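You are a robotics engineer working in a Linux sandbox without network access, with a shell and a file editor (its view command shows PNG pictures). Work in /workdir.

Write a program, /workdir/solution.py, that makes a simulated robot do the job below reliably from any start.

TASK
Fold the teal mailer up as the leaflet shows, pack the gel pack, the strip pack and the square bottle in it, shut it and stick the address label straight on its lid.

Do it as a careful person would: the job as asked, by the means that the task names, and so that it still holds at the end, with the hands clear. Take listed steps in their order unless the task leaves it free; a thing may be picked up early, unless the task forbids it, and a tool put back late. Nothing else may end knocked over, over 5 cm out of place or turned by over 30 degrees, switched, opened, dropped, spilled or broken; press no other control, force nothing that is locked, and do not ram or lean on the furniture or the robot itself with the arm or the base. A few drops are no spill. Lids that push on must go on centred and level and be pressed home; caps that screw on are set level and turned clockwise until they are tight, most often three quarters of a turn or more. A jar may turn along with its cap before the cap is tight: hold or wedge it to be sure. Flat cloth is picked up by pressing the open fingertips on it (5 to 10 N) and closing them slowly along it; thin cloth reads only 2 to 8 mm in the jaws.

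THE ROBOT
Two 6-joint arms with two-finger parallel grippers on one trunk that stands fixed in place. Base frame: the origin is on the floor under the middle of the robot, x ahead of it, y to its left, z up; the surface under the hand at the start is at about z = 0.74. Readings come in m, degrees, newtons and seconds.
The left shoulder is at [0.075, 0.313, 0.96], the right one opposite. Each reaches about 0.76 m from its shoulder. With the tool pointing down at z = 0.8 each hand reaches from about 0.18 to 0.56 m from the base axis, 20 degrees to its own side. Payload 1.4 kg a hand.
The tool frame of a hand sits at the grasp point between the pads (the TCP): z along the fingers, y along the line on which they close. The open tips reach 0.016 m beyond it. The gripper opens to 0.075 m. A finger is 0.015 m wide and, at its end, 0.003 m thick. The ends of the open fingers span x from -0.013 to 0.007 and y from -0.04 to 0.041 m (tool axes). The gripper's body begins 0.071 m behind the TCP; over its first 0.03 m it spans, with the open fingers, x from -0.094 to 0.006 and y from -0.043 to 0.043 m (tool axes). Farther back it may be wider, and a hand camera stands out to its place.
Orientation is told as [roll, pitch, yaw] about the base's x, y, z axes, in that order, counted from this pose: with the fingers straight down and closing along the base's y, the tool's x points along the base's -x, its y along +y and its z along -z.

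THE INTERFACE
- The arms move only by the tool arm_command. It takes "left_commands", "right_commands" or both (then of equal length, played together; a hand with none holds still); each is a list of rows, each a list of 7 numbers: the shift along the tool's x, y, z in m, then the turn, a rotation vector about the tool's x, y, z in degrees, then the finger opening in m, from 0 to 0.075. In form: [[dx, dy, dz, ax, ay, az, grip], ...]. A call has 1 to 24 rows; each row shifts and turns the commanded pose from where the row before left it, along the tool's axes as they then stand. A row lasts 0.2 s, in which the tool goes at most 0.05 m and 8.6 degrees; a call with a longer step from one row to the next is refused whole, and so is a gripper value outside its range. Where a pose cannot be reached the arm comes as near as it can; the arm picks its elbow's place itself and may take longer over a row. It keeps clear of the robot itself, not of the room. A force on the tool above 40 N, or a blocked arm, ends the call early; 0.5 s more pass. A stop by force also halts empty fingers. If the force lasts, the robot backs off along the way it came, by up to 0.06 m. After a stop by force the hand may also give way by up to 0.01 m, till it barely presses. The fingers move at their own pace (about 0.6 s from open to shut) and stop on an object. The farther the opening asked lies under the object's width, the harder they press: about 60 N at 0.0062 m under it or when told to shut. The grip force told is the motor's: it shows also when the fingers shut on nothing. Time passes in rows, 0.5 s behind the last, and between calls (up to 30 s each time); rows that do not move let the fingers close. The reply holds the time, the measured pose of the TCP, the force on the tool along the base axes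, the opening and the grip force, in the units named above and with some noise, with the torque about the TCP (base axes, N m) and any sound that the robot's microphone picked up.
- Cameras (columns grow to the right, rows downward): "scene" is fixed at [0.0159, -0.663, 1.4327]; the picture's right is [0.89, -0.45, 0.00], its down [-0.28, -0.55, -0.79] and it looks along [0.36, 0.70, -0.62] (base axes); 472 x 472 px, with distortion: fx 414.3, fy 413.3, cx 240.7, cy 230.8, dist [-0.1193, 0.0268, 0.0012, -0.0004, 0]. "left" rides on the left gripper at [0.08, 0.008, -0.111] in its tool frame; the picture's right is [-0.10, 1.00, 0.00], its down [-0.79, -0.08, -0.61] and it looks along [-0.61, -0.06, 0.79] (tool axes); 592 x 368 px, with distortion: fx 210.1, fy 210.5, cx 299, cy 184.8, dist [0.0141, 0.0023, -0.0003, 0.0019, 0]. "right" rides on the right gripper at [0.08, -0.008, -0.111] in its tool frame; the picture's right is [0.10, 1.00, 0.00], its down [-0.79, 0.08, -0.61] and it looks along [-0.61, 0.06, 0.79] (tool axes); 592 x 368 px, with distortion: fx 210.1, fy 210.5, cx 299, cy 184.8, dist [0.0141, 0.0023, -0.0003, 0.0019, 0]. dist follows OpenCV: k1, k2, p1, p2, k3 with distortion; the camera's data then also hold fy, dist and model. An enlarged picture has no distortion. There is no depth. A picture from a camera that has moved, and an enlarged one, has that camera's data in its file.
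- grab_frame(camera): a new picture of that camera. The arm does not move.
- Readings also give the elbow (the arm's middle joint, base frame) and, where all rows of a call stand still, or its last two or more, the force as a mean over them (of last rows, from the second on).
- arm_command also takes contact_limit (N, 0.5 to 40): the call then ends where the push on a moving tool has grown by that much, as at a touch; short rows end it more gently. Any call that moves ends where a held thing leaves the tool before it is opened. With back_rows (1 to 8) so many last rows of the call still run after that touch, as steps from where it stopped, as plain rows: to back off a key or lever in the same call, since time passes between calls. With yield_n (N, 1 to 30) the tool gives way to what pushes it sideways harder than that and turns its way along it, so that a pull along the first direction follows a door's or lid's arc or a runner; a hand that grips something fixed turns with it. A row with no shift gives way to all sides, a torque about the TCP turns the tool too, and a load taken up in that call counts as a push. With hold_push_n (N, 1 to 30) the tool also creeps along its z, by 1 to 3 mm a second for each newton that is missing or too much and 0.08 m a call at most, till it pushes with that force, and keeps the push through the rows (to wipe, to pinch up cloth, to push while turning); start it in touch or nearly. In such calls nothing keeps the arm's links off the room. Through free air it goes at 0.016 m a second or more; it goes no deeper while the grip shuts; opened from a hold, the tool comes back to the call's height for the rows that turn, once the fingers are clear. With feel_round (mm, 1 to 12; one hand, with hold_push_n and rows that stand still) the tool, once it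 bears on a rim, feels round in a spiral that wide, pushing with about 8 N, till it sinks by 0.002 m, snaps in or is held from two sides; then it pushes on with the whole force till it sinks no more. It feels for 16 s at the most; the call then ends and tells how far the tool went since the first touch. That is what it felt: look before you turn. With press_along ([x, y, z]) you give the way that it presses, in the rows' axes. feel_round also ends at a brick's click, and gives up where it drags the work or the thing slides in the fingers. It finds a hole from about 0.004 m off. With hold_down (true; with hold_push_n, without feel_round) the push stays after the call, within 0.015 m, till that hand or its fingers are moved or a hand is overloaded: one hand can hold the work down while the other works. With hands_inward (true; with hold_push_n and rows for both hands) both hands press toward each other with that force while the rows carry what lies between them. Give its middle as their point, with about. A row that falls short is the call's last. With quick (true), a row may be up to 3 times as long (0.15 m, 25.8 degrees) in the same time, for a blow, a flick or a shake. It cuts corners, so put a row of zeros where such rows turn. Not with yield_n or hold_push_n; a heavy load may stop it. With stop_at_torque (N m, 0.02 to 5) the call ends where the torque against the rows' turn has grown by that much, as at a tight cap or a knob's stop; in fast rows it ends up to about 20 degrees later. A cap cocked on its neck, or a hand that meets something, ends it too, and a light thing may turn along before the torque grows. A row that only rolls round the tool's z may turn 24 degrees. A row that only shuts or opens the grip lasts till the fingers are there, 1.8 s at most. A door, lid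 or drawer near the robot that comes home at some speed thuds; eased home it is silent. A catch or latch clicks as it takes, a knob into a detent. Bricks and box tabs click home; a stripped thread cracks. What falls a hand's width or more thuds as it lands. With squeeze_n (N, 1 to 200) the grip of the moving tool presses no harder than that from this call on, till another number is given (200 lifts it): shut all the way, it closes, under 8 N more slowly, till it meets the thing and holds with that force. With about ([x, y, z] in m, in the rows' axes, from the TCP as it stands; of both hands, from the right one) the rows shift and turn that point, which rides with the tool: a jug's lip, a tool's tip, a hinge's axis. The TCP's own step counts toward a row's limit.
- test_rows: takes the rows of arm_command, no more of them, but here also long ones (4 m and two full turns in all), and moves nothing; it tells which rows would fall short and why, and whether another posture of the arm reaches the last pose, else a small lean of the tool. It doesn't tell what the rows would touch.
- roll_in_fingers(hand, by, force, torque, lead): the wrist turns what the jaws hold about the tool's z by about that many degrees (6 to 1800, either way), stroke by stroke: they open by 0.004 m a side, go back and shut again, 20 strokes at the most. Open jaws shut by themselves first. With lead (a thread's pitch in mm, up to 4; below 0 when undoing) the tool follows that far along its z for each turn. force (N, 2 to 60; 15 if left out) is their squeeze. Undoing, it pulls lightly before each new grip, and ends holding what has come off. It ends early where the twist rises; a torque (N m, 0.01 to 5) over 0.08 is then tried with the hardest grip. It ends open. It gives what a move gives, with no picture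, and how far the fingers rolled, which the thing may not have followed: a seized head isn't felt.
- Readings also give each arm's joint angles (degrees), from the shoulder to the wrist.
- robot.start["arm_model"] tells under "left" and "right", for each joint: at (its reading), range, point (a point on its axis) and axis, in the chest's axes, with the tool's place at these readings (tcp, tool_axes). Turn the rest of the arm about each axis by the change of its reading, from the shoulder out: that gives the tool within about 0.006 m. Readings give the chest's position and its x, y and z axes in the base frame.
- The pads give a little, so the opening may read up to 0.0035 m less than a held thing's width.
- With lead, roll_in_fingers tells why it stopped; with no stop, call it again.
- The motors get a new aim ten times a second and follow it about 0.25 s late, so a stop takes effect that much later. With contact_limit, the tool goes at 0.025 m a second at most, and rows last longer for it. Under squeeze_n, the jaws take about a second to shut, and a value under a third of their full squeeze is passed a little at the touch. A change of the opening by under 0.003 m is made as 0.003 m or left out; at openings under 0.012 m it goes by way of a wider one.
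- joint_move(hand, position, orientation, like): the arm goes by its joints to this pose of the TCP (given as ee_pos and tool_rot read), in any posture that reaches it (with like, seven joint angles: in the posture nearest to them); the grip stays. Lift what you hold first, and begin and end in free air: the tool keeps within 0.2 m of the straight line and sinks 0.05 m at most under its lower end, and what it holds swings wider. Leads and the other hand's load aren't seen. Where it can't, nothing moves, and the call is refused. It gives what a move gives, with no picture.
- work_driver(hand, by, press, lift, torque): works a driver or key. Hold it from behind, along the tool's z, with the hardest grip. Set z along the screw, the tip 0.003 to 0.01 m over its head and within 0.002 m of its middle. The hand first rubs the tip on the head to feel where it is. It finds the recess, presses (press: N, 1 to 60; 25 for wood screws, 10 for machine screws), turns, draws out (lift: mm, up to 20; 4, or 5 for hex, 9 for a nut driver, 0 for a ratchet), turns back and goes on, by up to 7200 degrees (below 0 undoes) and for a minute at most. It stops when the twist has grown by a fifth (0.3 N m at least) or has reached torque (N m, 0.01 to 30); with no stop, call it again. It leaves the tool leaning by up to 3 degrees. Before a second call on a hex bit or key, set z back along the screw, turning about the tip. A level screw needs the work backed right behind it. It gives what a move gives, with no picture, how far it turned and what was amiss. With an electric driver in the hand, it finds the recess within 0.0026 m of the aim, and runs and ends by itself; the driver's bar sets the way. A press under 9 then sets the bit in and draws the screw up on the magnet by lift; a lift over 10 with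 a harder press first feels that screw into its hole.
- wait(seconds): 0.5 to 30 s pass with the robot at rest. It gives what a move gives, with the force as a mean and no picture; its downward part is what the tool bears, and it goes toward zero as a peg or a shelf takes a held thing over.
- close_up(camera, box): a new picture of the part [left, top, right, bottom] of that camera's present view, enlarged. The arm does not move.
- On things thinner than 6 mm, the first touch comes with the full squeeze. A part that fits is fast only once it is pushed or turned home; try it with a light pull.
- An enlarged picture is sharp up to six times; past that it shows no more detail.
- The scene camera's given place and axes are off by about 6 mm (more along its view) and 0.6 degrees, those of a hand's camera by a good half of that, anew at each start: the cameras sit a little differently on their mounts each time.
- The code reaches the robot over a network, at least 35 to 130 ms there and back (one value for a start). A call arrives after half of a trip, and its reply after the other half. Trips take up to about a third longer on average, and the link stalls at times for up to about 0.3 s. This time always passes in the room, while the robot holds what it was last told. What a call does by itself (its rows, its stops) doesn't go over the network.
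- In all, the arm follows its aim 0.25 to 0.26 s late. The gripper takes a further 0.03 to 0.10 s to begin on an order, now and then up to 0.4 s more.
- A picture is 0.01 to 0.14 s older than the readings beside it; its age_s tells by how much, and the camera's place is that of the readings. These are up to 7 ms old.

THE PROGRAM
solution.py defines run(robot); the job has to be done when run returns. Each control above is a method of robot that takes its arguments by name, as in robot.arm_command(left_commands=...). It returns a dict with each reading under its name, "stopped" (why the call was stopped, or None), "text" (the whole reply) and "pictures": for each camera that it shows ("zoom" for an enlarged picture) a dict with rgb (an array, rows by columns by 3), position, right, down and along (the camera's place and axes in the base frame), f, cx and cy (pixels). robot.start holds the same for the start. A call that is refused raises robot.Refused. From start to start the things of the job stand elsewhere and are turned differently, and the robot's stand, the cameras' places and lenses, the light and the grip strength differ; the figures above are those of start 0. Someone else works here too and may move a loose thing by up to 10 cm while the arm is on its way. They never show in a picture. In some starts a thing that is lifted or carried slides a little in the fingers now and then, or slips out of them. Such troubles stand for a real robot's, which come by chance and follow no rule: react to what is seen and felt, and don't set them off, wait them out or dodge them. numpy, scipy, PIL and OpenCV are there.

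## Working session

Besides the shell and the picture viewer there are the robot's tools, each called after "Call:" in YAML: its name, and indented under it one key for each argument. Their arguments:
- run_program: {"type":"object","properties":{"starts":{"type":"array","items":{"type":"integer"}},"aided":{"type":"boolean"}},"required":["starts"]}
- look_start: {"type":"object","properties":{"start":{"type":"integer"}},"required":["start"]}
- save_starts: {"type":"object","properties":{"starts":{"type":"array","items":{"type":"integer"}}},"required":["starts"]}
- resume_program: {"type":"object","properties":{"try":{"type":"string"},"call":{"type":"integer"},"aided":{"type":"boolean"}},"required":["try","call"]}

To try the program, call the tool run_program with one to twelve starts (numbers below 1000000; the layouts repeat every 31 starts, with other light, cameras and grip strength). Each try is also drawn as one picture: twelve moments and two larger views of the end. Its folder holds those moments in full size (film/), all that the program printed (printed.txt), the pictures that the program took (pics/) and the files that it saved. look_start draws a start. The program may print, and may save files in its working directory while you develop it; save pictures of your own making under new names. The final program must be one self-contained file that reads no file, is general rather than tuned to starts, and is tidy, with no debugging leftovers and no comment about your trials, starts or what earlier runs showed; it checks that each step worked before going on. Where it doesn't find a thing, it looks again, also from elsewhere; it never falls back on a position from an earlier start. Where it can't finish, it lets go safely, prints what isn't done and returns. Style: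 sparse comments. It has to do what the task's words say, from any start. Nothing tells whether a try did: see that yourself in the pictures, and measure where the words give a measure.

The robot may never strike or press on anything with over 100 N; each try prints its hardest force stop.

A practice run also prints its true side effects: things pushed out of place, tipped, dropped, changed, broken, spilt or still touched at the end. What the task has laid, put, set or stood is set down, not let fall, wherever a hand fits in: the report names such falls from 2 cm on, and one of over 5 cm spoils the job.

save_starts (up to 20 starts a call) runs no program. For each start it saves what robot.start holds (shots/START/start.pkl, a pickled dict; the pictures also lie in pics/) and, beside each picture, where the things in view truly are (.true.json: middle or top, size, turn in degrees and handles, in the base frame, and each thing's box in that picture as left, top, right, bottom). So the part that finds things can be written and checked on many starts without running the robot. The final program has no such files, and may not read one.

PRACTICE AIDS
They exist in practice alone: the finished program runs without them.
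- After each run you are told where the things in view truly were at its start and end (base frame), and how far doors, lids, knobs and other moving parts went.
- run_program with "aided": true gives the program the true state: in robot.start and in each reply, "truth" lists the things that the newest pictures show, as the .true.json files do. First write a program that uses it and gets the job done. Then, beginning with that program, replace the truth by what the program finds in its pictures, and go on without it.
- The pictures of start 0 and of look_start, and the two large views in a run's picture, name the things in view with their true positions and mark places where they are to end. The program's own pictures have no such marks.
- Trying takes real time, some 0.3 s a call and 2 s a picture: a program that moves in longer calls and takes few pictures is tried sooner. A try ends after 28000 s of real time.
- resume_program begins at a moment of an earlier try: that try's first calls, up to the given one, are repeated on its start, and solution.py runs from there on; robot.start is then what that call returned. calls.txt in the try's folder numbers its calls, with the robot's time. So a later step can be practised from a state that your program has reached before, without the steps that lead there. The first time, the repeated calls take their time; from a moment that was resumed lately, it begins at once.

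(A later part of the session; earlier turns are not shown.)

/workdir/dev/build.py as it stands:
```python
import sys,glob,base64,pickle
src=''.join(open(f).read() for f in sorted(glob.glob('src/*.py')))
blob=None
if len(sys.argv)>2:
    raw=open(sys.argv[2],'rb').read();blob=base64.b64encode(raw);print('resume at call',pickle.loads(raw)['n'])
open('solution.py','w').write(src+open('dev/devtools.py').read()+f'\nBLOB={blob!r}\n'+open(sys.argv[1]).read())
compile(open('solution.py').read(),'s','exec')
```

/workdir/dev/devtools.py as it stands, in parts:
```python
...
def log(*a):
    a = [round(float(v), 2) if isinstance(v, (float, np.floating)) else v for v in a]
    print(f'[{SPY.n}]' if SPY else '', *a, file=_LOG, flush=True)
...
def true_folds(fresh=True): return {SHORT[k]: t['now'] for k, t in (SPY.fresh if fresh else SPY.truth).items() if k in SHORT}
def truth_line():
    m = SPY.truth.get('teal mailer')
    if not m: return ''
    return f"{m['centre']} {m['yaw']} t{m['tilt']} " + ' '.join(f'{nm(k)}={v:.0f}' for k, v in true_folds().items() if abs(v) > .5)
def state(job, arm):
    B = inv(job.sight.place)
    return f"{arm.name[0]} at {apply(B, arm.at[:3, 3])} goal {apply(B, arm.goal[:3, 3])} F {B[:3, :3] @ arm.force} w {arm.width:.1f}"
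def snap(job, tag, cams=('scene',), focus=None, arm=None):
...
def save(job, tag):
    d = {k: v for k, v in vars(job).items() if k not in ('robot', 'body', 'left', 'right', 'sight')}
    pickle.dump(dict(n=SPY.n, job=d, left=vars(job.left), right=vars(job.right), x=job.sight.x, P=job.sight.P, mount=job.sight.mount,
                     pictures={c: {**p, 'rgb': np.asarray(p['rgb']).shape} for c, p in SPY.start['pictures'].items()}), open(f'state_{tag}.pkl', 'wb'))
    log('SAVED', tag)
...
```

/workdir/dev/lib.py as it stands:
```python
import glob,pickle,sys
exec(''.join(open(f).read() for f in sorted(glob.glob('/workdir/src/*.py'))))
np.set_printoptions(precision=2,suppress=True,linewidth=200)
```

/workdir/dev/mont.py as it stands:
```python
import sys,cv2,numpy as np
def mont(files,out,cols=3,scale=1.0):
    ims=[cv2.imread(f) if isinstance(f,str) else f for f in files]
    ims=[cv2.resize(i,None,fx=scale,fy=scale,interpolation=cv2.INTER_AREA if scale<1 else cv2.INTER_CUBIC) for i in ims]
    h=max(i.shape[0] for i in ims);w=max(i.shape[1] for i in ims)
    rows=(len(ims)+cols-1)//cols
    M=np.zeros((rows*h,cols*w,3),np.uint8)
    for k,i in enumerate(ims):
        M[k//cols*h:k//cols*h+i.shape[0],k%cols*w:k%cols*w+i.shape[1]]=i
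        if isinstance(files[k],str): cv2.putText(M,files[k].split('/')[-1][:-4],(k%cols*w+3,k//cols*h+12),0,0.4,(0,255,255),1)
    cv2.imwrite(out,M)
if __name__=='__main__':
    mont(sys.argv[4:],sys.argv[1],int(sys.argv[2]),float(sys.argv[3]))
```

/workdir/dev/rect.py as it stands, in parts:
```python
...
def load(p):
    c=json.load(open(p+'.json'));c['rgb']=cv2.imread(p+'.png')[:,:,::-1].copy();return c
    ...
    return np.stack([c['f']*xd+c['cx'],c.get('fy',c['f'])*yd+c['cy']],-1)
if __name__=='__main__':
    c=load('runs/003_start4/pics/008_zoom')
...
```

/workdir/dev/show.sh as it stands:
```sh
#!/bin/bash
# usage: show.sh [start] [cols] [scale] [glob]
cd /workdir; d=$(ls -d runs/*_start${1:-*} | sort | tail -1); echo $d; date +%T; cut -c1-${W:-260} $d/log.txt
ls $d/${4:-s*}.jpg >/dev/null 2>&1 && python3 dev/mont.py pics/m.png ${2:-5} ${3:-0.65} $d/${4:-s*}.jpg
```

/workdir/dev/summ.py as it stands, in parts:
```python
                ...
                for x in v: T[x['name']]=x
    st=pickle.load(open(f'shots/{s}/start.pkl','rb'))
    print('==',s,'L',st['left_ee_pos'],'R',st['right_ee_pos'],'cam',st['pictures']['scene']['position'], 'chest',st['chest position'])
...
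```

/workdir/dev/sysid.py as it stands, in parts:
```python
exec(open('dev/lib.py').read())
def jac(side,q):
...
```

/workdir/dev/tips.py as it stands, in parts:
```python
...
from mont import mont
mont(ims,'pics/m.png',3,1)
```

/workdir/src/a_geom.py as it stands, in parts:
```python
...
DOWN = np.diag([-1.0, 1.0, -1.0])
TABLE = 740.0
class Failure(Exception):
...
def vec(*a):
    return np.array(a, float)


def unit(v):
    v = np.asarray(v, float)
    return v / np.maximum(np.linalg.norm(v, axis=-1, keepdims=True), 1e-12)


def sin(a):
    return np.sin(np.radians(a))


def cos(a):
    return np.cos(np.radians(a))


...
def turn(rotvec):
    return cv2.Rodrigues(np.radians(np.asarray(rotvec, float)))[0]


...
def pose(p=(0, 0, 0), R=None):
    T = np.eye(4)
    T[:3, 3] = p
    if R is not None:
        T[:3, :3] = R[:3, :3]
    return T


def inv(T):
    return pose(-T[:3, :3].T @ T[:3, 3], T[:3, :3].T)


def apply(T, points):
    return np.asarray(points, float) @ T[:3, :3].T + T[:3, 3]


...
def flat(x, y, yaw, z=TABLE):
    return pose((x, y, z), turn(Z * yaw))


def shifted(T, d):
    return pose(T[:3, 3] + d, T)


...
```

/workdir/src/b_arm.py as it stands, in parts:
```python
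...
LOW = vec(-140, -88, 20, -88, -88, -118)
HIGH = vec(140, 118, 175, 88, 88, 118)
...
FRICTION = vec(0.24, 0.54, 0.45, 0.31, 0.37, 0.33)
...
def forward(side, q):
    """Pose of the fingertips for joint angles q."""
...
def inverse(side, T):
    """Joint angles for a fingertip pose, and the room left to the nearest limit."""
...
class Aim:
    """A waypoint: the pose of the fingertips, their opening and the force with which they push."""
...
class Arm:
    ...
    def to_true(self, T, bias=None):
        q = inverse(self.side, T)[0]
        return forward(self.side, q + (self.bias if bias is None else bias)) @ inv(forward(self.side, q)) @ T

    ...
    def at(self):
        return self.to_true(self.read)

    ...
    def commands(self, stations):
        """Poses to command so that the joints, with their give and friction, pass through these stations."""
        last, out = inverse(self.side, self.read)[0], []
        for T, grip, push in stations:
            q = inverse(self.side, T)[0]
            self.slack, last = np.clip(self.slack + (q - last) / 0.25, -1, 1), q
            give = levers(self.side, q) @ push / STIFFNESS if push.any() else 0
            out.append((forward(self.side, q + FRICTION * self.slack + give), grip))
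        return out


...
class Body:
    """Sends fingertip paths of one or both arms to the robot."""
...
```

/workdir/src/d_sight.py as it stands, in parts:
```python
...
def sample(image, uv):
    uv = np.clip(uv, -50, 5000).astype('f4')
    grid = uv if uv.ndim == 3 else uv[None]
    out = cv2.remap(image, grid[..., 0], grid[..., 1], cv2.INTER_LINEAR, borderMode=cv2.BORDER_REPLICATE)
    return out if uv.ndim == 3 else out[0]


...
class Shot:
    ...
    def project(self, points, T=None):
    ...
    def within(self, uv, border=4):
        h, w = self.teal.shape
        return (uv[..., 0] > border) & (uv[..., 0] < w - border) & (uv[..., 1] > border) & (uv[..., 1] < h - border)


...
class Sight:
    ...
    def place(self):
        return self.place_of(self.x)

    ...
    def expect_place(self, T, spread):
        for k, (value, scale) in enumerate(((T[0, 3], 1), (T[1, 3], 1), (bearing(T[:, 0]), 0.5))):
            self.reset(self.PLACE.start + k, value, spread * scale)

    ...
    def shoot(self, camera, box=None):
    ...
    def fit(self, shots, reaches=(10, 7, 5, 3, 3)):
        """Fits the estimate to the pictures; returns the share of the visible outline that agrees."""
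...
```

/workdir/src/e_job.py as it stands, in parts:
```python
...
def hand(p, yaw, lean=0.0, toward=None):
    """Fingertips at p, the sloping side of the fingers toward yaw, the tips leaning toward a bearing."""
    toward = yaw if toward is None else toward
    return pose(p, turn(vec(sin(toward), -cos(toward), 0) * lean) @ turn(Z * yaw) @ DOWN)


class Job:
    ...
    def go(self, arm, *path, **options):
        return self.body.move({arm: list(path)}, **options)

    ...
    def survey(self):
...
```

```bash
cd /workdir; dev/show.sh 4 2 0.6
```

```text
runs/016_start4
18:34:22
[8] 2 90 0 [218.9  -1.5] [218.5   5.3]1,1,2 [217.9  12.5]2,2,4 [210.3  20.1]1,1,-0 rest 1,1,-0
[15] 3 90 0 [218.3  -1.2] [218.    5.8]1,2,3 [217.1  12.5]2,3,5 [216.1  18.4]4,4,6 rest 1,1,0
[22] 4.5 90 0 [217.7  -1.5] [217.5   6.2]2,2,2 [216.6  11.8]3,3,3 [215.5  18.2]4,4,5 rest 1,0,0
[29] 3 90 -10 [219.1  -0.7] [218.7   5.5]1,2,2 [217.7  12.1]3,3,4 [216.7  18.2]4,5,5 rest 1,0,-0
[36] 3 90 12 [216.7  -0. ] [216.5   7.7]1,1,3 [211.6  15.4]1,1,0 [209.1  21.3]1,1,0 rest 1,1,0
[43] 3 15 0 [222.1  -1.3] [221.5   6.1]1,1,3 [220.8  12.5]2,3,5 [219.8  19.8]4,4,7 rest 1,0,0
[50] 3 15 -12 [222.9   0.2] [222.3   5.9]1,1,2 [221.5  12.6]2,3,4 [220.3  18.7]4,4,5 rest 1,1,0
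[57] 3 50 0 [220.8  -0.8] [220.9   5.8]1,1,3 [220.1  12.8]2,2,5 [219.   18.8]4,4,6 rest 1,1,0
[64] 3 135 0 [221.   -1.1] [221.    5.8]1,1,3 [220.4  11.4]2,2,4 [219.1  19.4]4,4,6 rest 1,1,0
[75] 3 90 0 [216.9  -1.2] [216.9   5.7]1,1,2 [216.   12.8]2,3,4 [215.1  18.5]4,4,6 [213.1  25.9]5,6,8 [210.4  33.7]8,8,9 [207.   40.8]10,11,10 [203.  47.]13,14,11 rest -0,-0,0
[75] SAVED a
[75] real 113.41 cpu 3.07
```

```bash
cd /workdir; cat > exp/e10.py <<'E'
def experiment(job):
    S=job.sight;L,R=job.left,job.right
    def F(x,z): return S.place[:3,:3]@vec(x,0,z)
    def H(x,y,z,lean=0,yaw=90): return S.place@hand((x,y,z),yaw,lean,180)
    def tip(): return apply(inv(S.place),R.at[:3,3])
    def ang(name): f=true_folds();return ','.join(f'{f.get(n,-9):.0f}' for n in name)
    def hold(x,y):
        T=S.place@hand((x,y,3),60,30,0)
        job.go(L,shifted(L.goal,(0,0,20)),shifted(T,(0,0,20)),T,Aim(T,0,(0,0,-12)));log(state(job,L))
    def scoop(name,y,hinge,edge,push,angles,off=3):
        job.go(R,H(edge+11,y,40,-6),H(edge+11,y,20,-6))
        S.expect_place(S.place,3);S.fit([S.shoot('right')])
        job.go(R,Aim(H(edge+off+5,y,0,-6),0,F(0,-1.5)),Aim(H(edge+off,y,0,-6),0,F(-2,-1)),Aim(H(edge+off,y,0,-6),0,F(-push,-.5)),speed=40)
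        r=edge-hinge;out=[f'{tip()[[0,2]]}']
        for a in angles:
            job.go(R,Aim(H(hinge+off+r*cos(a),y,r*sin(a),-6),0,F(-push*cos(a)-a/40*sin(a),-push*sin(a)+a/40*cos(a))),speed=30)
            out.append(f"{tip()[[0,2]]}{ang(name)}F{(S.place[:3,:3].T@R.force)[[0,2]]}")
        job.go(R,H(edge+15,y,50))
        log(push,' '.join(out),'rest',ang(name))
    n=[('inner',1),('top',1),('outer',1)]
    hold(112,0)
    scoop(n,0,160,218,4,(10,20,30,40,50,60))
    job.go(R,H(235,0,3,20),H(208,0,3,20),speed=80);log(ang(n))
    def arc(r,angles,lean):
        for a in angles:
            job.go(R,Aim(H(159+r*cos(a)+3*sin(a),0,3+r*sin(a),lean),0,F(-sin(a),cos(a))*a/50),speed=70);log(a,ang(n),state(job,R))
    arc(42,(15,40,65,90),15)
    hold(40,0)
    arc(42,(115,140,160,185),15)
    job.go(R,Aim(R.goal,0,F(0,-6)));log(ang(n),state(job,R))
    snap(job,'a',('right',))
    T=R.goal
    for t in (0,5,25,30):
        job.go(R,Aim(T,0,F(0,-6)))
        if t: job.robot.wait(seconds=t)
        job.go(R,H(135,0,40,15),H(160,0,48,15),H(195,0,30,15));log('held',t,ang(n))
        job.go(R,H(160,0,46,15),H(135,0,36,15))
    job.go(R,H(160,0,48,15),H(195,0,30,15));job.robot.wait(seconds=20);log(ang(n))
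    snap(job,'b',('right',))
    save(job,'a')
E
python3 dev/build.py exp/e10.py runs/015_start4/state_cal.pkl
```

```text
resume at call 26
```

Call:
resume_program:
  try: "runs/015_start4"
  call: 26
  aided: true

```text
start 4: the program ran to its end; ended at 167 s after 42 calls; force stops 0; side effects: wj mailer is still touched; picture: runs/017_start4/film.png
truly, at the start (base frame, m): teal mailer middle [0.367, -0.011, 0.741], turned -109.0 degrees; gel pack middle [0.449, 0.292, 0.748], turned -144.0 degrees; teal mailer inside top [0.371, -0.012, 0.743], turned -109.0 degrees; strip pack middle [0.58, 0.221, 0.748], turned 51.0 degrees; square bottle middle [0.371, 0.397, 0.755], turned -44.0 degrees; address label middle [0.366, -0.377, 0.815], turned -80.0 degrees; label feeder middle [0.402, -0.37, 0.777], turned -80.0 degrees; teal mailer right inner wall middle [0.304, -0.192, 0.741], turned to 0.0 degrees (shut 90.0, open 0.0); teal mailer right wall top middle [0.314, -0.162, 0.741], turned to 0.0 degrees (shut 90.0, open 0.0); manifold lid middle [0.293, 0.774, 0.765], turned -90.0 degrees; teal mailer right outer wall middle [0.325, -0.131, 0.741], turned to -0.0 degrees (shut 90.0, open 0.0); teal mailer right back ear middle [0.405, -0.15, 0.741], turned to 0.0 degrees (shut 90.0, open 0.0); teal mailer right lid wing middle [0.487, -0.168, 0.741], turned to 0.0 degrees (shut 90.0, open 0.0); teal mailer right front ear middle [0.251, -0.096, 0.741], turned to -0.0 degrees (shut 90.0, open 0.0); stopcock holder middle [0.4, 0.79, 0.748], turned -90.0 degrees
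truly, at the end (base frame, m): teal mailer middle [0.367, -0.01, 0.741], turned -109.0 degrees; gel pack middle [0.449, 0.292, 0.748], turned -144.0 degrees; teal mailer inside top [0.37, -0.011, 0.743], turned -109.0 degrees; square bottle middle [0.371, 0.397, 0.755], turned -44.0 degrees; address label middle [0.366, -0.377, 0.815], turned -80.0 degrees; teal mailer right inner wall middle [0.303, -0.191, 0.742], turned to -0.1 degrees (shut 90.0, open 0.0); teal mailer right wall top middle [0.314, -0.161, 0.742], turned to 0.4 degrees (shut 90.0, open 0.0); teal mailer right outer wall middle [0.324, -0.13, 0.741], turned to -0.0 degrees (shut 90.0, open 0.0); teal mailer front wall middle [0.289, 0.017, 0.741], turned to 0.0 degrees (shut 90.0, open 0.0); teal mailer back wall middle [0.445, -0.038, 0.742], turned to 0.0 degrees (shut 90.0, open 0.0); teal mailer right front ear middle [0.25, -0.095, 0.742], turned to 0.0 degrees (shut 90.0, open 0.0); teal mailer right back ear middle [0.404, -0.149, 0.742], turned to 0.0 degrees (shut 90.0, open 0.0); teal mailer left outer wall middle [0.409, 0.11, 0.741], turned to -0.0 degrees (shut 90.0, open 0.0); teal mailer lid middle [0.522, -0.065, 0.741], turned to -0.0 degrees (shut 90.0, open 0.0); teal mailer left front ear middle [0.329, 0.129, 0.742], turned to 0.0 degrees (shut 90.0, open 0.0); teal mailer left back ear middle [0.483, 0.075, 0.742], turned to -0.0 degrees (shut 90.0, open 0.0)
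truly, parts that move: teal mailer right inner wall turns from 90 (shut) to 0 (open) degrees: 0 at the start, -0.1 to 8.8 on the way, -0.1 at the end; teal mailer right wall top turns from 90 (shut) to 0 (open) degrees: 0 at the start, 0 to 9.6 on the way, 0.4 at the end; teal mailer right outer wall turns from 90 (shut) to 0 (open) degrees: -0 at the start, -0 to -0 on the way, -0 at the end; teal mailer right back ear turns from 90 (shut) to 0 (open) degrees: 0 at the start, 0 to 0 on the way, 0 at the end; teal mailer right lid wing turns from 90 (shut) to 0 (open) degrees: 0 at the start, 0 to 0 on the way, 0 at the end; teal mailer right front ear turns from 90 (shut) to 0 (open) degrees: -0 at the start, -0 to -0 on the way, 0 at the end; teal mailer left outer wall turns from 90 (shut) to 0 (open) degrees: 0 at the start, 0 to 0 on the way, -0 at the end; teal mailer front wall turns from 90 (shut) to 0 (open) degrees: 0 at the start, 0 to 0 on the way, 0 at the end
```

```bash
cd /workdir; dev/show.sh 4 2 0.8
```

```text
runs/017_start4
18:38:17
[2] l at [110.6  -2.3   3.1] goal [112.  -0.   3.] F [  1.2  -0.1 -12.7] w 0.0
[12] 4 [218.1  -0.6] [217.2   8.6]4,5,-0F[-3.3  3.8] [214.5  18.4]9,10,-0F[-3.3  3.1] [195.5  28.9]0,-0,0F[-1.   1.5] [187.3  35.2]0,-0,0F[-0.2  3.7] [180.7  42. ]0,-0,0F[-0.2  3.3] [174.9  48.1]0,-0,0F[-0.2  1.6] rest 0,-0,0
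[13] -0,0,-0
[14] 15 -0,0,-0 r at [199.5   1.4  14.6] goal [200.3   0.   13.9] F [ 0.4 -0.1  0.8] w 0.0
[15] 40 -0,0,-0 r at [190.4   1.8  31.9] goal [193.1   0.   30. ] F [0.4 0.  1.2] w 0.0
[16] 65 -0,0,-0 r at [173.9   3.2  44. ] goal [179.5  -0.   41.1] F [0.1 0.1 1.1] w 0.0
[17] 90 -0,0,-0 r at [153.7   4.8  48.9] goal [162.   0.  45.] F [-0.6 -0.5 -2.1] w 0.0
[18] l at [37.9 -1.5  2.5] goal [40.  0.  3.] F [  0.7   0.3 -12.3] w 0.0
[19] 115 -0,0,0 r at [135.    4.3  43.8] goal [144.    0.   41.1] F [-0.9 -0.2 -2.8] w 0.0
[20] 140 -0,0,0 r at [121.9   2.7  30.4] goal [128.8   0.   30. ] F [-0.8  0.1 -2.5] w 0.0
[21] 160 -0,0,0 r at [120.6   1.2  14.4] goal [120.6  -0.   17.4] F [-1.  -0.3 -3.2] w 0.0
[22] 185 -0,0,-0 r at [122.5  -0.8   1.2] goal [116.9  -0.   -0.7] F [-2.5 -0.4 -8.5] w 0.0
[23] -0,0,-0 r at [122.5  -1.    1. ] goal [116.9  -0.   -0.7] F [ -3.2  -0.8 -10.7] w 0.0
[24] a [0.367, -0.01, 0.741] -109.0 t0  | 
[26] held 0 -0,0,-0
[30] held 5 -0,0,-0
[34] held 25 -0,0,-0
[38] held 30 -0,0,-0
[41] -0,0,-0
[42] b [0.367, -0.01, 0.741] -109.0 t0  | 
[42] SAVED a
[42] real 161.11 cpu 1.25
```

```bash
cd /workdir; cat > exp/e11.py <<'E'
def anchored(R,local,p): return pose(vec(*p)-R@vec(*local),R)
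def experiment(job):
    S=job.sight;L,R=job.left,job.right
    def F(x,z): return S.place[:3,:3]@vec(x,0,z)
    def H(x,y,z,lean=0,yaw=0): return S.place@hand((x,y,z),yaw,lean,180)
    def tip(): return apply(inv(S.place),R.at[:3,3])
    def ang(name): f=true_folds();return ','.join(f'{f.get(n,-9):.0f}' for n in name)
    def hold(x,y):
        T=S.place@hand((x,y,3),60,30,0)
        job.go(L,shifted(L.goal,(0,0,20)),shifted(T,(0,0,20)),T,Aim(T,0,(0,0,-12)));log(state(job,L))
    def pry(name,E,w,y=0,s=1,rise=13,push=3.2):
        d=w+3;A=(5,s*d/2,0);B=(5,-s*d/2,0);roll=np.degrees(np.arcsin(rise/d));sk=np.degrees(np.arcsin(8/d))
        def P(local,x,yy,z,skew,ro,lean): return S.place@anchored(turn(Z*s*skew)@turn(X*s*ro)@turn(Y*lean)@DOWN,local,(x,yy,z))
        ya,yb=y+s*d/2,y-s*d/2
        job.go(R,Aim(P(A,E+8,ya,45,sk,0,-2),w),P(A,E+8,ya,20,sk,0,-2))
        S.expect_place(S.place,3);S.fit([S.shoot('right')])
        def st(*aims,speed=30,spin=15):
            job.go(R,*aims,speed=speed,spin=spin);T=inv(S.place)@R.at;log('  ',ang(name),apply(T,A),apply(T,B),S.place[:3,:3].T@R.force)
        st(Aim(P(A,E+5,ya,0,sk,0,-2),w,F(0,-1.5)),Aim(P(A,E,ya,0,sk,0,-2),w,F(-2,-1)),Aim(P(A,E,ya,0,sk,0,-2),w,F(-push,-.5)),speed=40)
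        st(Aim(P(A,E-1,ya,rise,sk,roll,-2),w,F(-push,0)),spin=12)
        st(Aim(P(A,E-1,ya,rise,0,roll,0),w,F(-push,0)),Aim(P(B,E-1,yb,1,-sk,roll,0),w,F(-push,0)))
        C=(5,-s*d/2,-rise+1)
        st(Aim(P(C,E-1,yb,rise+3,-sk,roll/2,26),w,F(-push,0)),spin=25)
        st(Aim(P(B,E-18,yb,18,0,0,35),w,F(-push,0)),spin=25)
    n=[('inner',1),('top',1),('outer',1)]
    hold(40,0)
    pry(n,218,26)
    snap(job,'a',('right',))
    job.go(R,Aim(H(195,0,25,35),0,F(-3,0)));log(ang(n),state(job,R))
    for x,z,l in((180,30,35),(165,36,35),(150,38,30),(135,32,20),(122,18,10),(118,6,5)):
        job.go(R,Aim(H(x,0,z,l),0,F(-2,-1)),speed=70);log(ang(n),state(job,R))
    snap(job,'b',('right',))
    save(job,'a')
E
python3 dev/build.py exp/e11.py runs/015_start4/state_cal.pkl
```

```text
resume at call 26
```

Call:
resume_program:
  try: "runs/015_start4"
  call: 26
  aided: true

```text
start 4: the program ran to its end; ended at 66 s after 18 calls; force stops 0; side effects: wj mailer is still touched; picture: runs/018_start4/film.png
truly, at the start (base frame, m): teal mailer middle [0.367, -0.011, 0.741], turned -109.0 degrees; gel pack middle [0.449, 0.292, 0.748], turned -144.0 degrees; teal mailer inside top [0.371, -0.012, 0.743], turned -109.0 degrees; strip pack middle [0.58, 0.221, 0.748], turned 51.0 degrees; square bottle middle [0.371, 0.397, 0.755], turned -44.0 degrees; address label middle [0.366, -0.377, 0.815], turned -80.0 degrees; label feeder middle [0.402, -0.37, 0.777], turned -80.0 degrees; teal mailer right inner wall middle [0.304, -0.192, 0.741], turned to 0.0 degrees (shut 90.0, open 0.0); teal mailer right wall top middle [0.314, -0.162, 0.741], turned to 0.0 degrees (shut 90.0, open 0.0); manifold lid middle [0.293, 0.774, 0.765], turned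 -90.0 degrees; teal mailer right outer wall middle [0.325, -0.131, 0.741], turned to -0.0 degrees (shut 90.0, open 0.0); teal mailer right back ear middle [0.405, -0.15, 0.741], turned to 0.0 degrees (shut 90.0, open 0.0); teal mailer right lid wing middle [0.487, -0.168, 0.741], turned to 0.0 degrees (shut 90.0, open 0.0); teal mailer right front ear middle [0.251, -0.096, 0.741], turned to -0.0 degrees (shut 90.0, open 0.0); stopcock holder middle [0.4, 0.79, 0.748], turned -90.0 degrees
truly, at the end (base frame, m): teal mailer middle [0.367, -0.011, 0.741], turned -109.0 degrees; gel pack middle [0.449, 0.292, 0.748], turned -144.0 degrees; teal mailer inside top [0.371, -0.012, 0.743], turned -109.0 degrees; square bottle middle [0.371, 0.397, 0.755], turned -44.0 degrees; address label middle [0.366, -0.376, 0.815], turned -80.0 degrees; teal mailer right outer wall middle [0.325, -0.131, 0.742], turned to 0.3 degrees (shut 90.0, open 0.0); teal mailer right wall top middle [0.314, -0.162, 0.742], turned to 0.4 degrees (shut 90.0, open 0.0); teal mailer right front ear middle [0.251, -0.096, 0.742], turned to 0.0 degrees (shut 90.0, open 0.0); teal mailer right inner wall middle [0.304, -0.192, 0.743], turned to 0.5 degrees (shut 90.0, open 0.0); teal mailer back wall middle [0.445, -0.038, 0.742], turned to 0.0 degrees (shut 90.0, open 0.0); teal mailer front wall middle [0.289, 0.016, 0.742], turned to 0.0 degrees (shut 90.0, open 0.0); teal mailer right back ear middle [0.405, -0.15, 0.742], turned to 0.0 degrees (shut 90.0, open 0.0); teal mailer left outer wall middle [0.409, 0.11, 0.741], turned to 0.0 degrees (shut 90.0, open 0.0); teal mailer lid middle [0.522, -0.065, 0.742], turned to -0.0 degrees (shut 90.0, open 0.0); teal mailer left back ear middle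 [0.483, 0.074, 0.742], turned to 0.0 degrees (shut 90.0, open 0.0); teal mailer left front ear middle [0.329, 0.128, 0.742], turned to 0.0 degrees (shut 90.0, open 0.0)
truly, parts that move: teal mailer right inner wall turns from 90 (shut) to 0 (open) degrees: 0 at the start, 0 to 2.2 on the way, 0.5 at the end; teal mailer right wall top turns from 90 (shut) to 0 (open) degrees: 0 at the start, 0 to 2.6 on the way, 0.4 at the end; teal mailer right outer wall turns from 90 (shut) to 0 (open) degrees: -0 at the start, -0 to 4.3 on the way, 0.3 at the end; teal mailer right back ear turns from 90 (shut) to 0 (open) degrees: 0 at the start, 0 to 0 on the way, 0 at the end; teal mailer right lid wing turns from 90 (shut) to 0 (open) degrees: 0 at the start, 0 to 0 on the way, 0 at the end; teal mailer right front ear turns from 90 (shut) to 0 (open) degrees: -0 at the start, -0 to -0 on the way, 0 at the end; teal mailer left outer wall turns from 90 (shut) to 0 (open) degrees: 0 at the start, 0 to 0 on the way, 0 at the end; teal mailer front wall turns from 90 (shut) to 0 (open) degrees: 0 at the start, 0 to 0 on the way, 0 at the end
```

```bash
cd /workdir; dev/show.sh 4 2 0.8
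```

```text
runs/018_start4
18:44:23
[2] l at [38.7 -1.8  2.3] goal [40. -0.  3.] F [  1.2  -0.1 -13. ] w 0.0
[5]    0,-0,0 [219.3  14.   -0.2] [227. -14.   0.] [-4.1 -0.  -3.7]
[6]    2,3,4 [217.9  14.   12.8] [225.  -11.   -0.1] [-5.3  3.2 -6.9]
[7]    ! arm_command None ['right hand out of reach, approached as far as the arm can: row 4 (row 4: joint 6 at its end (1 is at the shoulder); short by 0.005 m and 3.0 degrees)']
[7]    0,0,-0 [214.4  14.4  13.3] [218.5 -11.2   0.3] [16.6 -5.8 16.4]
[8]    0,0,0 [210.8  22.5  16.3] [215.7  -5.1   8.8] [-84.5  35.1 -97. ]
[9]    0,0,0 [202.6  -4.2  19.2] [214.4 -30.6  21.3] [-38.6  12.8 -34. ]
[10] a [0.367, -0.011, 0.741] -109.0 t0  | 
[11] 0,0,0 r at [203.5 -16.7  24.1] goal [195.   0.  25.] F [-41.   11.4 -35.5] w 0.0
[12] 0,0,0 r at [188.9  -9.5  26.6] goal [180.   0.  30.] F [-39.6  10.5 -34.3] w 0.0
[13] 0,0,0 r at [174.5 -13.   33.2] goal [165.  -0.  36.] F [-40.8   9.6 -35.3] w 0.0
[14] 0,0,0 r at [156.8 -17.   37. ] goal [150.   0.  38.] F [-31.8   6.7 -31.9] w 0.0
[15] 0,0,0 r at [141.8 -27.1  29.3] goal [135.   0.  32.] F [-14.8   4.9 -20.8] w 0.0
[16] 0,0,0 r at [127.5 -29.9  16.5] goal [122.  -0.  18.] F [-2.   4.9 -3.4] w 0.0
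[17] 0,0,0 r at [122.8 -30.7   3.8] goal [118.   0.   6.] F [1.7 4.8 5.4] w 0.0
[18] b [0.367, -0.011, 0.741] -109.0 t0  | 
[18] SAVED a
[18] real 38.01 cpu 1.1
```

```bash
cd /workdir; python3 - <<'E'
s=open('exp/e11.py').read()
s=s.replace("S=job.sight;L,R=job.left,job.right","S=job.sight;R,L=job.left,job.right\n    def PL(): return S.place@pose(R=turn(Z*180))\n    job.go(R,shifted(R.goal,(0,0,40)),PL()@hand((200,0,90),0))")
a,b=s.split("    def F(x,z)");b=b.replace('S.place','PL()').replace("S.expect_place(PL(),3)","S.expect_place(S.place,3)").replace("'right'","'left'").replace(",1),(",",-1),(").replace("('outer',1)","('outer',-1)").replace("hand((x,y,3),60,30,0)","hand((x,y,3),-60,25,0)")
open('exp/e11.py','w').write(a+"    def F(x,z)"+b)
s=open('src/b_arm.py').read()
s=s.replace("""            out.append((forward(self.side, q + FRICTION * self.slack + give), grip))
""","""            out.append((forward(self.side, np.clip(q + FRICTION * self.slack + give, LOW, HIGH)), grip))
""").replace("""            q = inverse(self.side, T)[0]
            self.slack""","""            q, room = inverse(self.side, T)
            if room < -1:
                raise Failure(f'the {self.name} arm cannot reach far enough')
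            self.slack""")
open('src/b_arm.py','w').write(s)
E
python3 dev/build.py exp/e11.py runs/015_start4/state_cal.pkl
```

```text
resume at call 26
```

Call:
resume_program:
  try: "runs/015_start4"
  call: 26
  aided: true

```text
start 4: the program ran to its end; ended at 58 s after 8 calls; force stops 0; side effects: wj mailer is still touched; wj mailer left inner is still touched; picture: runs/019_start4/film.png
truly, at the start (base frame, m): teal mailer middle [0.367, -0.011, 0.741], turned -109.0 degrees; gel pack middle [0.449, 0.292, 0.748], turned -144.0 degrees; teal mailer inside top [0.371, -0.012, 0.743], turned -109.0 degrees; strip pack middle [0.58, 0.221, 0.748], turned 51.0 degrees; square bottle middle [0.371, 0.397, 0.755], turned -44.0 degrees; address label middle [0.366, -0.377, 0.815], turned -80.0 degrees; label feeder middle [0.402, -0.37, 0.777], turned -80.0 degrees; teal mailer right inner wall middle [0.304, -0.192, 0.741], turned to 0.0 degrees (shut 90.0, open 0.0); teal mailer right wall top middle [0.314, -0.162, 0.741], turned to 0.0 degrees (shut 90.0, open 0.0); manifold lid middle [0.293, 0.774, 0.765], turned -90.0 degrees; teal mailer right outer wall middle [0.325, -0.131, 0.741], turned to -0.0 degrees (shut 90.0, open 0.0); teal mailer right back ear middle [0.405, -0.15, 0.741], turned to 0.0 degrees (shut 90.0, open 0.0); teal mailer right lid wing middle [0.487, -0.168, 0.741], turned to 0.0 degrees (shut 90.0, open 0.0); teal mailer right front ear middle [0.251, -0.096, 0.741], turned to -0.0 degrees (shut 90.0, open 0.0); stopcock holder middle [0.4, 0.79, 0.748], turned -90.0 degrees
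truly, at the end (base frame, m): teal mailer middle [0.366, -0.01, 0.741], turned -109.0 degrees; gel pack middle [0.449, 0.292, 0.748], turned -144.0 degrees; teal mailer inside top [0.37, -0.012, 0.743], turned -109.0 degrees; strip pack middle [0.58, 0.221, 0.748], turned 51.0 degrees; square bottle middle [0.371, 0.397, 0.755], turned -44.0 degrees; address label middle [0.366, -0.377, 0.815], turned -80.0 degrees; teal mailer left inner wall middle [0.43, 0.171, 0.742], turned to 0.9 degrees (shut 90.0, open 0.0); teal mailer left wall top middle [0.419, 0.141, 0.742], turned to 0.8 degrees (shut 90.0, open 0.0); teal mailer back wall middle [0.445, -0.038, 0.741], turned to -0.0 degrees (shut 90.0, open 0.0); teal mailer front wall middle [0.288, 0.017, 0.742], turned to 0.0 degrees (shut 90.0, open 0.0); teal mailer left outer wall middle [0.409, 0.11, 0.742], turned to 0.0 degrees (shut 90.0, open 0.0); teal mailer left back ear middle [0.483, 0.075, 0.742], turned to 0.0 degrees (shut 90.0, open 0.0); teal mailer left front ear middle [0.329, 0.129, 0.742], turned to 0.0 degrees (shut 90.0, open 0.0); teal mailer right outer wall middle [0.324, -0.131, 0.742], turned to 0.0 degrees (shut 90.0, open 0.0); teal mailer lid middle [0.522, -0.065, 0.742], turned to 0.0 degrees (shut 90.0, open 0.0); teal mailer right back ear middle [0.404, -0.149, 0.742], turned to 0.0 degrees (shut 90.0, open 0.0)
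truly, parts that move: teal mailer right inner wall turns from 90 (shut) to 0 (open) degrees: 0 at the start, 0 to 0 on the way, 0 at the end; teal mailer right wall top turns from 90 (shut) to 0 (open) degrees: 0 at the start, 0 to 0 on the way, 0 at the end; teal mailer right outer wall turns from 90 (shut) to 0 (open) degrees: -0 at the start, -0 to -0 on the way, 0 at the end; teal mailer right back ear turns from 90 (shut) to 0 (open) degrees: 0 at the start, 0 to 0 on the way, 0 at the end; teal mailer right lid wing turns from 90 (shut) to 0 (open) degrees: 0 at the start, 0 to 0 on the way, 0 at the end; teal mailer right front ear turns from 90 (shut) to 0 (open) degrees: -0 at the start, -0 to -0 on the way, 0 at the end; teal mailer left outer wall turns from 90 (shut) to 0 (open) degrees: 0 at the start, 0 to 0 on the way, 0 at the end; teal mailer front wall turns from 90 (shut) to 0 (open) degrees: 0 at the start, 0 to 0 on the way, 0 at the end
EXC
```

```bash
cd /workdir; dev/show.sh 4 2 0.8
```

```text
runs/019_start4
18:45:35
[4] r at [-34.5  -2.    2.1] goal [-40.   0.   3.] F [ -1.7  -0.7 -14.2] w 0.0
[7]    -0,-0,0 [215.7  19.2  -1.4] [223.7  -8.7  -1.9] [-3.  -0.4 -2.2]
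[8]    1,1,0 [209.4  14.   15.1] [216.2 -11.1   2.1] [-1.6 -0.1  0.7]
[8] Traceback (most recent call last):
  File "solution.py", line 737, in run
    experiment(restore(BLOB) if BLOB else Job(SPY))
    ~~~~~~~~~~^^^^^^^^^^^^^^^^^^^^^^^^^^^^^^^^^^^^^
  File "solution.py", line 771, in experiment
    pry(n,218,26)
    ~~~^^^^^^^^^^
  File "solution.py", line 765, in pry
    st(Aim(P(A,E-1,ya,rise,0,roll,0),w,F(-push,0)),Aim(P(B,E-1,yb,1,-sk,roll,0),w,F(-push,0)))
    ~~^^^^^^^^^^^^^^^^^^^^^^^^^^^^^^^^^^^^^^^^^^^^^^^^^^^^^^^^^^^^^^^^^^^^^^^^^^^^^^^^^^^^^^^^
  File "solution.py", line 762, in st
    job.go(R,*aims,speed=speed,spin=spin);T=inv(PL())@R.at;log('  ',ang(name),apply(T,A),apply(T,B),PL()[:3,:3].T@R.force)
    ~~~~~~^^^^^^^^^^^^^^^^^^^^^^^^^^^^^^^
  File "solution.py", line 639, in go
    return self.body.move({arm: list(path)}, **options)
           ~~~~~~~~~~~~~~^^^^^^^^^^^^^^^^^^^^^^^^^^^^^^
  File "solution.py", line 226, in move
    tracks = {arm: [(arm.sent, arm.grip)] + arm.commands(s[1:] + s[-1:] * rest) for arm, s in stations.items()}
                                            ~~~~~~~~~~~~^^^^^^^^^^^^^^^^^^^^^^^
  File "solution.py", line 182, in commands
    raise Failure(f'the {self.name} arm cannot reach far enough')
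<run_path>.Failure: the left arm cannot reach far enough

[8] real 18.22 cpu 1.02
```

```bash
cd /workdir; cat dev/rect.py; cat > dev/top.py <<'E'
exec(open('dev/lib.py').read())
import json
sys.path.insert(0,'dev');from mont import mont
def top(s,cell=4.0,cam='scene'):
    st=pickle.load(open(f'shots/{s}/start.pkl','rb'));b=Body(type('R',(),dict(start=st)))
    sh=Shot(cam,st['pictures'][cam],b)
    gx,gy=np.meshgrid(np.arange(900,100,-cell),np.arange(600,-600,-cell),indexing='ij')
    uv=sh.project(np.dstack([gx,gy,0*gx+TABLE]));im=(sample(sh.rgb,uv)*sh.within(uv)[...,None])[...,::-1].astype('u1').copy()
    for x in range(200,900,100): cv2.line(im,(0,int((900-x)/cell)),(6,int((900-x)/cell)),(0,0,255),1);cv2.line(im,(147,int((900-x)/cell)),(153,int((900-x)/cell)),(0,0,255),1)
    cv2.putText(im,str(s),(10,14),0,.5,(0,255,255),1);return im
if __name__=='__main__': mont([top(s) for s in range(30)],'pics/m.png',5)
E
python3 dev/top.py
```

```text
import json,cv2,numpy as np
def load(p):
    c=json.load(open(p+'.json'));c['rgb']=cv2.imread(p+'.png')[:,:,::-1].copy();return c
def proj(c,P):
    P=np.asarray(P,float);d=P-np.array(c['position'])
    z=d@np.array(c['along']);x=d@np.array(c['right'])/z;y=d@np.array(c['down'])/z
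    k1,k2,p1,p2,k3=c.get('dist',[0]*5);r2=x*x+y*y;g=1+k1*r2+k2*r2*r2
    xd=x*g+2*p1*x*y+p2*(r2+2*x*x);yd=y*g+p1*(r2+2*y*y)+2*p2*x*y
    return np.stack([c['f']*xd+c['cx'],c.get('fy',c['f'])*yd+c['cy']],-1)
if __name__=='__main__':
    c=load('runs/003_start4/pics/008_zoom')
    a=np.radians(-109);X,Y=np.meshgrid(np.arange(-240,240,.4),np.arange(290,-130,-.4))
    P=np.stack([.367+(X*np.cos(a)-Y*np.sin(a))/1e3,-.011+(X*np.sin(a)+Y*np.cos(a))/1e3,0*X+.743],-1)
    u=proj(c,P).astype(np.float32)
    im=cv2.remap(c['rgb'][:,:,::-1],u[...,0],u[...,1],cv2.INTER_CUBIC)
    cv2.imwrite('pics/r.png',im)
```

View /workdir/pics/m.png

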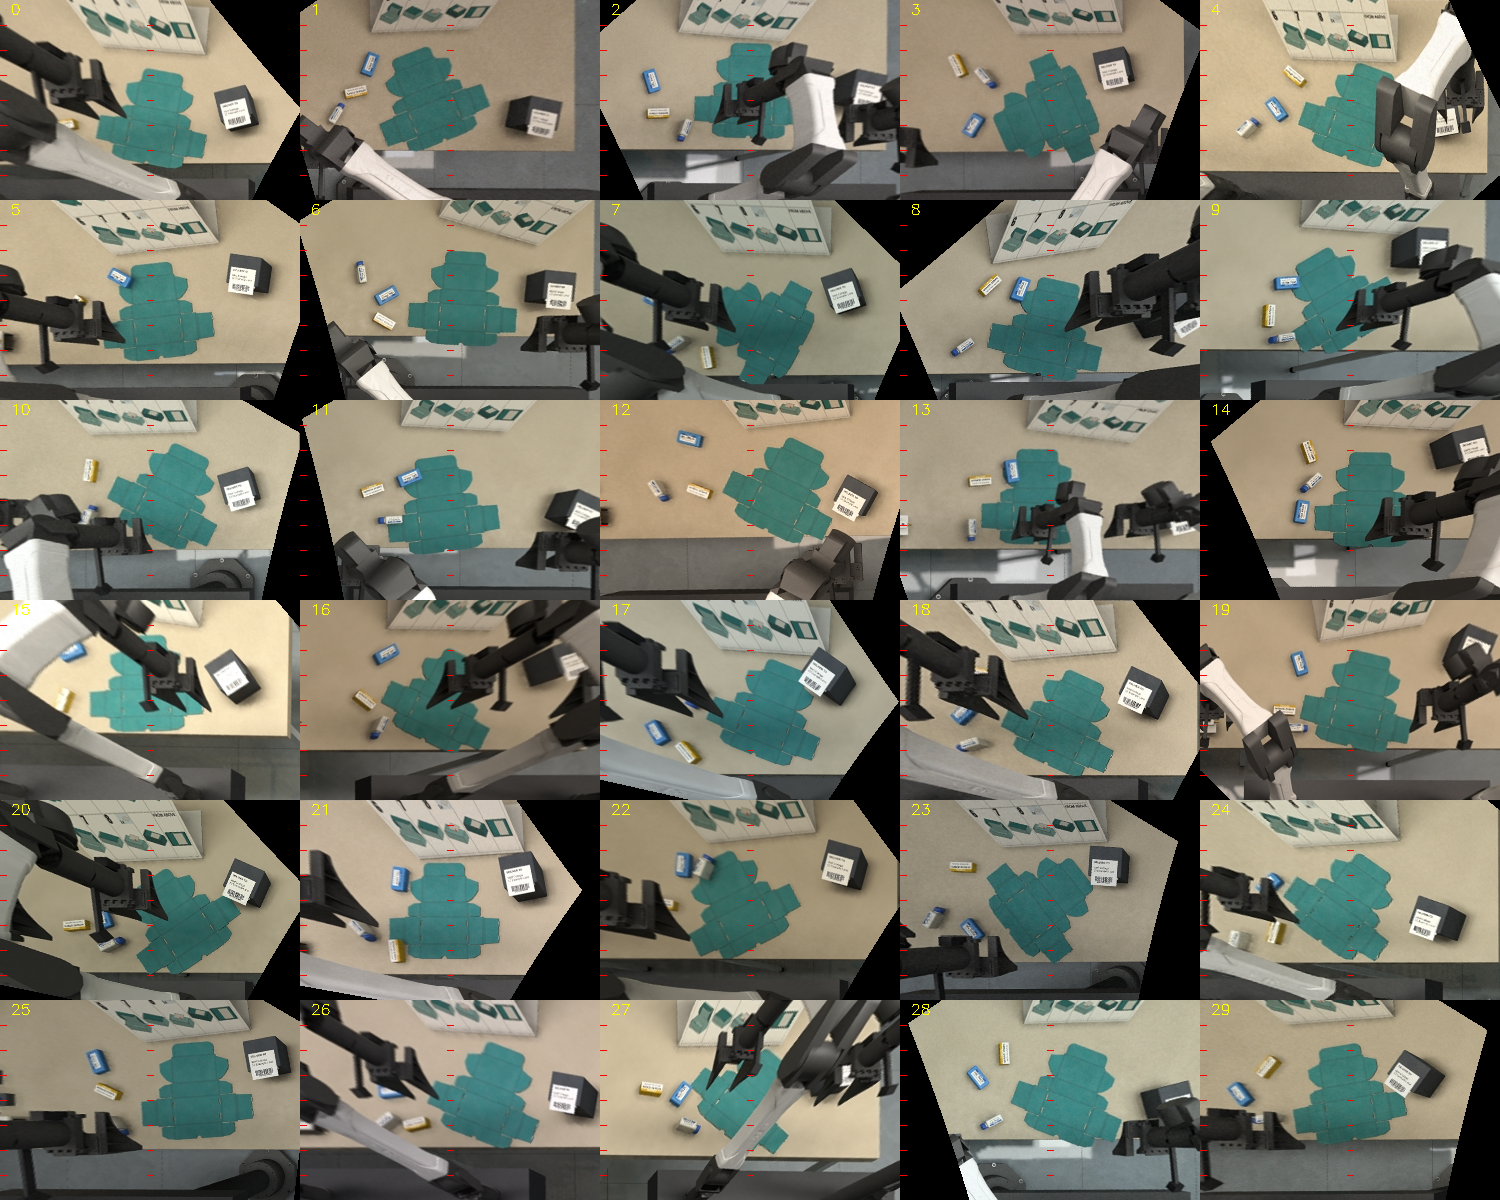

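```bash
cd /workdir; cat > exp/e12.py <<'E'
def experiment(job):
    S=job.sight;L,R=job.left,job.right
    job.survey()
    def F(x,y,z): return S.place[:3,:3]@vec(x,y,z)
    def H(x,y,z,yaw=90,lean=0,toward=180): return S.place@hand((x,y,z),yaw,lean,toward)
    def ang(name): f=true_folds();return ','.join(f'{f.get(n,-9):.0f}' for n in name)
    goal=flat(372,0,-90)
    G=hand((40,-10,3),90,10,90)
    job.go(R,Aim(S.place@shifted(G,(0,0,40)),70),S.place@G,Aim(S.place@G,70,(0,0,-6)));log(state(job,R))
    d=unit(goal[:3,3]-S.place[:3,3]);start=R.at;B=S.place
    job.go(R,Aim(S.place@G,70,d*2.5+(0,0,-6)),Aim(goal@G,70,d*2.5+(0,0,-6)),speed=60);log(state(job,R),truth_line())
    end=R.at
    job.go(R,Aim(end,70,(0,0,-3)),shifted(end,(0,0,5)),Aim(shifted(end,(0,0,70)),0))
    S.expect_place(end@inv(start)@B,6);log(S.place[:3,3],S.fit([S.shoot('right')]),S.place[:3,3],truth_line())
    job.go(R,H(150,0,100))
    T=H(-40,0,3,60,25,20)
    job.go(L,shifted(T,(0,0,40)),T,Aim(T,0,(0,0,-12)));log(state(job,L))
    save(job,'cal')
    job.go(R,H(80,-104,40,60,15,120))
    for z in(0,-10,-20,-30):
        job.go(R,H(80,-104-z*.4,z,60,15,120));log(z,ang(['front']),state(job,R))
    snap(job,'a',('right',))
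    job.go(R,H(80,-104,40,60,15,120));log(ang(['front']))
    n=[('back ear',1),'back']
    job.go(R,H(155,77,30,90,-5),H(155,77,15,90,-5))
    job.go(R,Aim(H(151,77,0,90,-5),0,F(0,0,-1.5)),Aim(H(146,77,0,90,-5),0,F(-2,0,-1)),Aim(H(146,77,0,90,-5),0,F(-4.5,0,-.5)),speed=40)
    job.go(R,*[Aim(H(98+48*cos(a),77,48*sin(a),90,-5),0,F(-4.5*cos(a),0,-4.5*sin(a))+F(-sin(a),0,cos(a))*a/40) for a in np.arange(4,45,4)],speed=20);log(ang(n),state(job,R))
    job.go(R,H(160,77,35,90,20),H(155,77,1,90,35));log(ang(n))
    job.go(R,H(135,77,1,90,35),H(122,77,12,90,25),speed=50);log(ang(n))
    def arc(a0,a1,hold):
        job.go(R,*[Aim(H(98+30*cos(a),77,3+30*sin(a),90,10),0,F(-sin(a),0,cos(a))*a/100) for a in np.linspace(a0,a1,8)],speed=70)
        a=ang(n)
        while hold>0: job.robot.wait(seconds=min(30,hold));hold-=30
        job.go(R,*[H(98+30*cos(a),77,3+30*sin(a),90,10) for a in np.linspace(a1,30,6)],speed=100)
        log('arc',a1,a,'->',ang(n))
    for a1,hold in((120,0),(120,3),(120,10),(120,30),(120,60),(185,0),(185,3),(185,10),(185,30)): arc(30,a1,hold)
    job.robot.wait(seconds=30);log(ang(n))
    snap(job,'b',('right',))
E
python3 dev/build.py exp/e12.py
```

```text
(no output)
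```

Call:
run_program:
  starts: [2]
  aided: true

```text
start 2: the program ran to its end; ended at 288 s after 70 calls; force stops 0; side effects: wj mailer is still touched; picture: runs/020_start2/film.png
truly, at the start (base frame, m): teal mailer middle [0.463, 0.005, 0.741], turned -92.0 degrees; gel pack middle [0.575, 0.401, 0.748], turned 18.0 degrees; teal mailer inside top [0.467, 0.005, 0.743], turned -92.0 degrees; strip pack middle [0.446, 0.375, 0.748], turned 92.0 degrees; square bottle middle [0.378, 0.274, 0.755], turned 161.0 degrees; address label middle [0.491, -0.381, 0.815], turned -102.0 degrees; teal mailer left front ear middle [0.385, 0.126, 0.741], turned to -0.0 degrees (shut 90.0, open 0.0); teal mailer left inner wall middle [0.469, 0.196, 0.741], turned to 0.0 degrees (shut 90.0, open 0.0); teal mailer left wall top middle [0.468, 0.164, 0.741], turned to 0.0 degrees (shut 90.0, open 0.0); teal mailer left outer wall middle [0.467, 0.132, 0.741], turned to -0.0 degrees (shut 90.0, open 0.0); teal mailer right front ear middle [0.378, -0.112, 0.741], turned to -0.0 degrees (shut 90.0, open 0.0); teal mailer front wall middle [0.381, 0.007, 0.741], turned to 0.0 degrees (shut 90.0, open 0.0); teal mailer left back ear middle [0.548, 0.121, 0.741], turned to 0.0 degrees (shut 90.0, open 0.0); teal mailer right outer wall middle [0.46, -0.123, 0.741], turned to -0.0 degrees (shut 90.0, open 0.0); teal mailer right wall top middle [0.459, -0.155, 0.741], turned to 0.0 degrees (shut 90.0, open 0.0); teal mailer right inner wall middle [0.458, -0.187, 0.741], turned to 0.0 degrees (shut 90.0, open 0.0)
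truly, at the end (base frame, m): teal mailer middle [0.416, 0.006, 0.741], turned -93.0 degrees; gel pack middle [0.575, 0.401, 0.748], turned 18.0 degrees; teal mailer inside top [0.42, 0.006, 0.743], turned -93.0 degrees; strip pack middle [0.446, 0.375, 0.748], turned 92.0 degrees; square bottle middle [0.378, 0.274, 0.755], turned 161.0 degrees; address label middle [0.491, -0.381, 0.815], turned -102.0 degrees; teal mailer front wall middle [0.333, 0.011, 0.742], turned to 0.0 degrees (shut 90.0, open 0.0); teal mailer right outer wall middle [0.409, -0.121, 0.742], turned to 0.0 degrees (shut 90.0, open 0.0); teal mailer right wall top middle [0.407, -0.153, 0.742], turned to 0.0 degrees (shut 90.0, open 0.0); teal mailer right back ear middle [0.491, -0.117, 0.742], turned to 0.0 degrees (shut 90.0, open 0.0); teal mailer left front ear middle [0.341, 0.129, 0.742], turned to 0.0 degrees (shut 90.0, open 0.0); teal mailer right inner wall middle [0.405, -0.185, 0.742], turned to -0.0 degrees (shut 90.0, open 0.0); teal mailer left outer wall middle [0.423, 0.134, 0.741], turned to 0.0 degrees (shut 90.0, open 0.0); teal mailer left wall top middle [0.425, 0.166, 0.742], turned to 0.0 degrees (shut 90.0, open 0.0); teal mailer right front ear middle [0.328, -0.108, 0.742], turned to 0.0 degrees (shut 90.0, open 0.0); teal mailer back wall middle [0.499, 0.002, 0.741], turned to -0.0 degrees (shut 90.0, open 0.0)
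truly, parts that move: teal mailer left front ear turns from 90 (shut) to 0 (open) degrees: -0 at the start, -0 to -0 on the way, 0 at the end; teal mailer left inner wall turns from 90 (shut) to 0 (open) degrees: 0 at the start, 0 to 0 on the way, 0 at the end; teal mailer left wall top turns from 90 (shut) to 0 (open) degrees: 0 at the start, 0 to 0 on the way, 0 at the end; teal mailer left outer wall turns from 90 (shut) to 0 (open) degrees: -0 at the start, -0 to -0 on the way, 0 at the end; teal mailer right front ear turns from 90 (shut) to 0 (open) degrees: -0 at the start, -0 to -0 on the way, 0 at the end; teal mailer front wall turns from 90 (shut) to 0 (open) degrees: 0 at the start, 0 to 0 on the way, 0 at the end; teal mailer left back ear turns from 90 (shut) to 0 (open) degrees: 0 at the start, 0 to 0 on the way, 0 at the end; teal mailer right outer wall turns from 90 (shut) to 0 (open) degrees: -0 at the start, -0 to -0 on the way, 0 at the end
```

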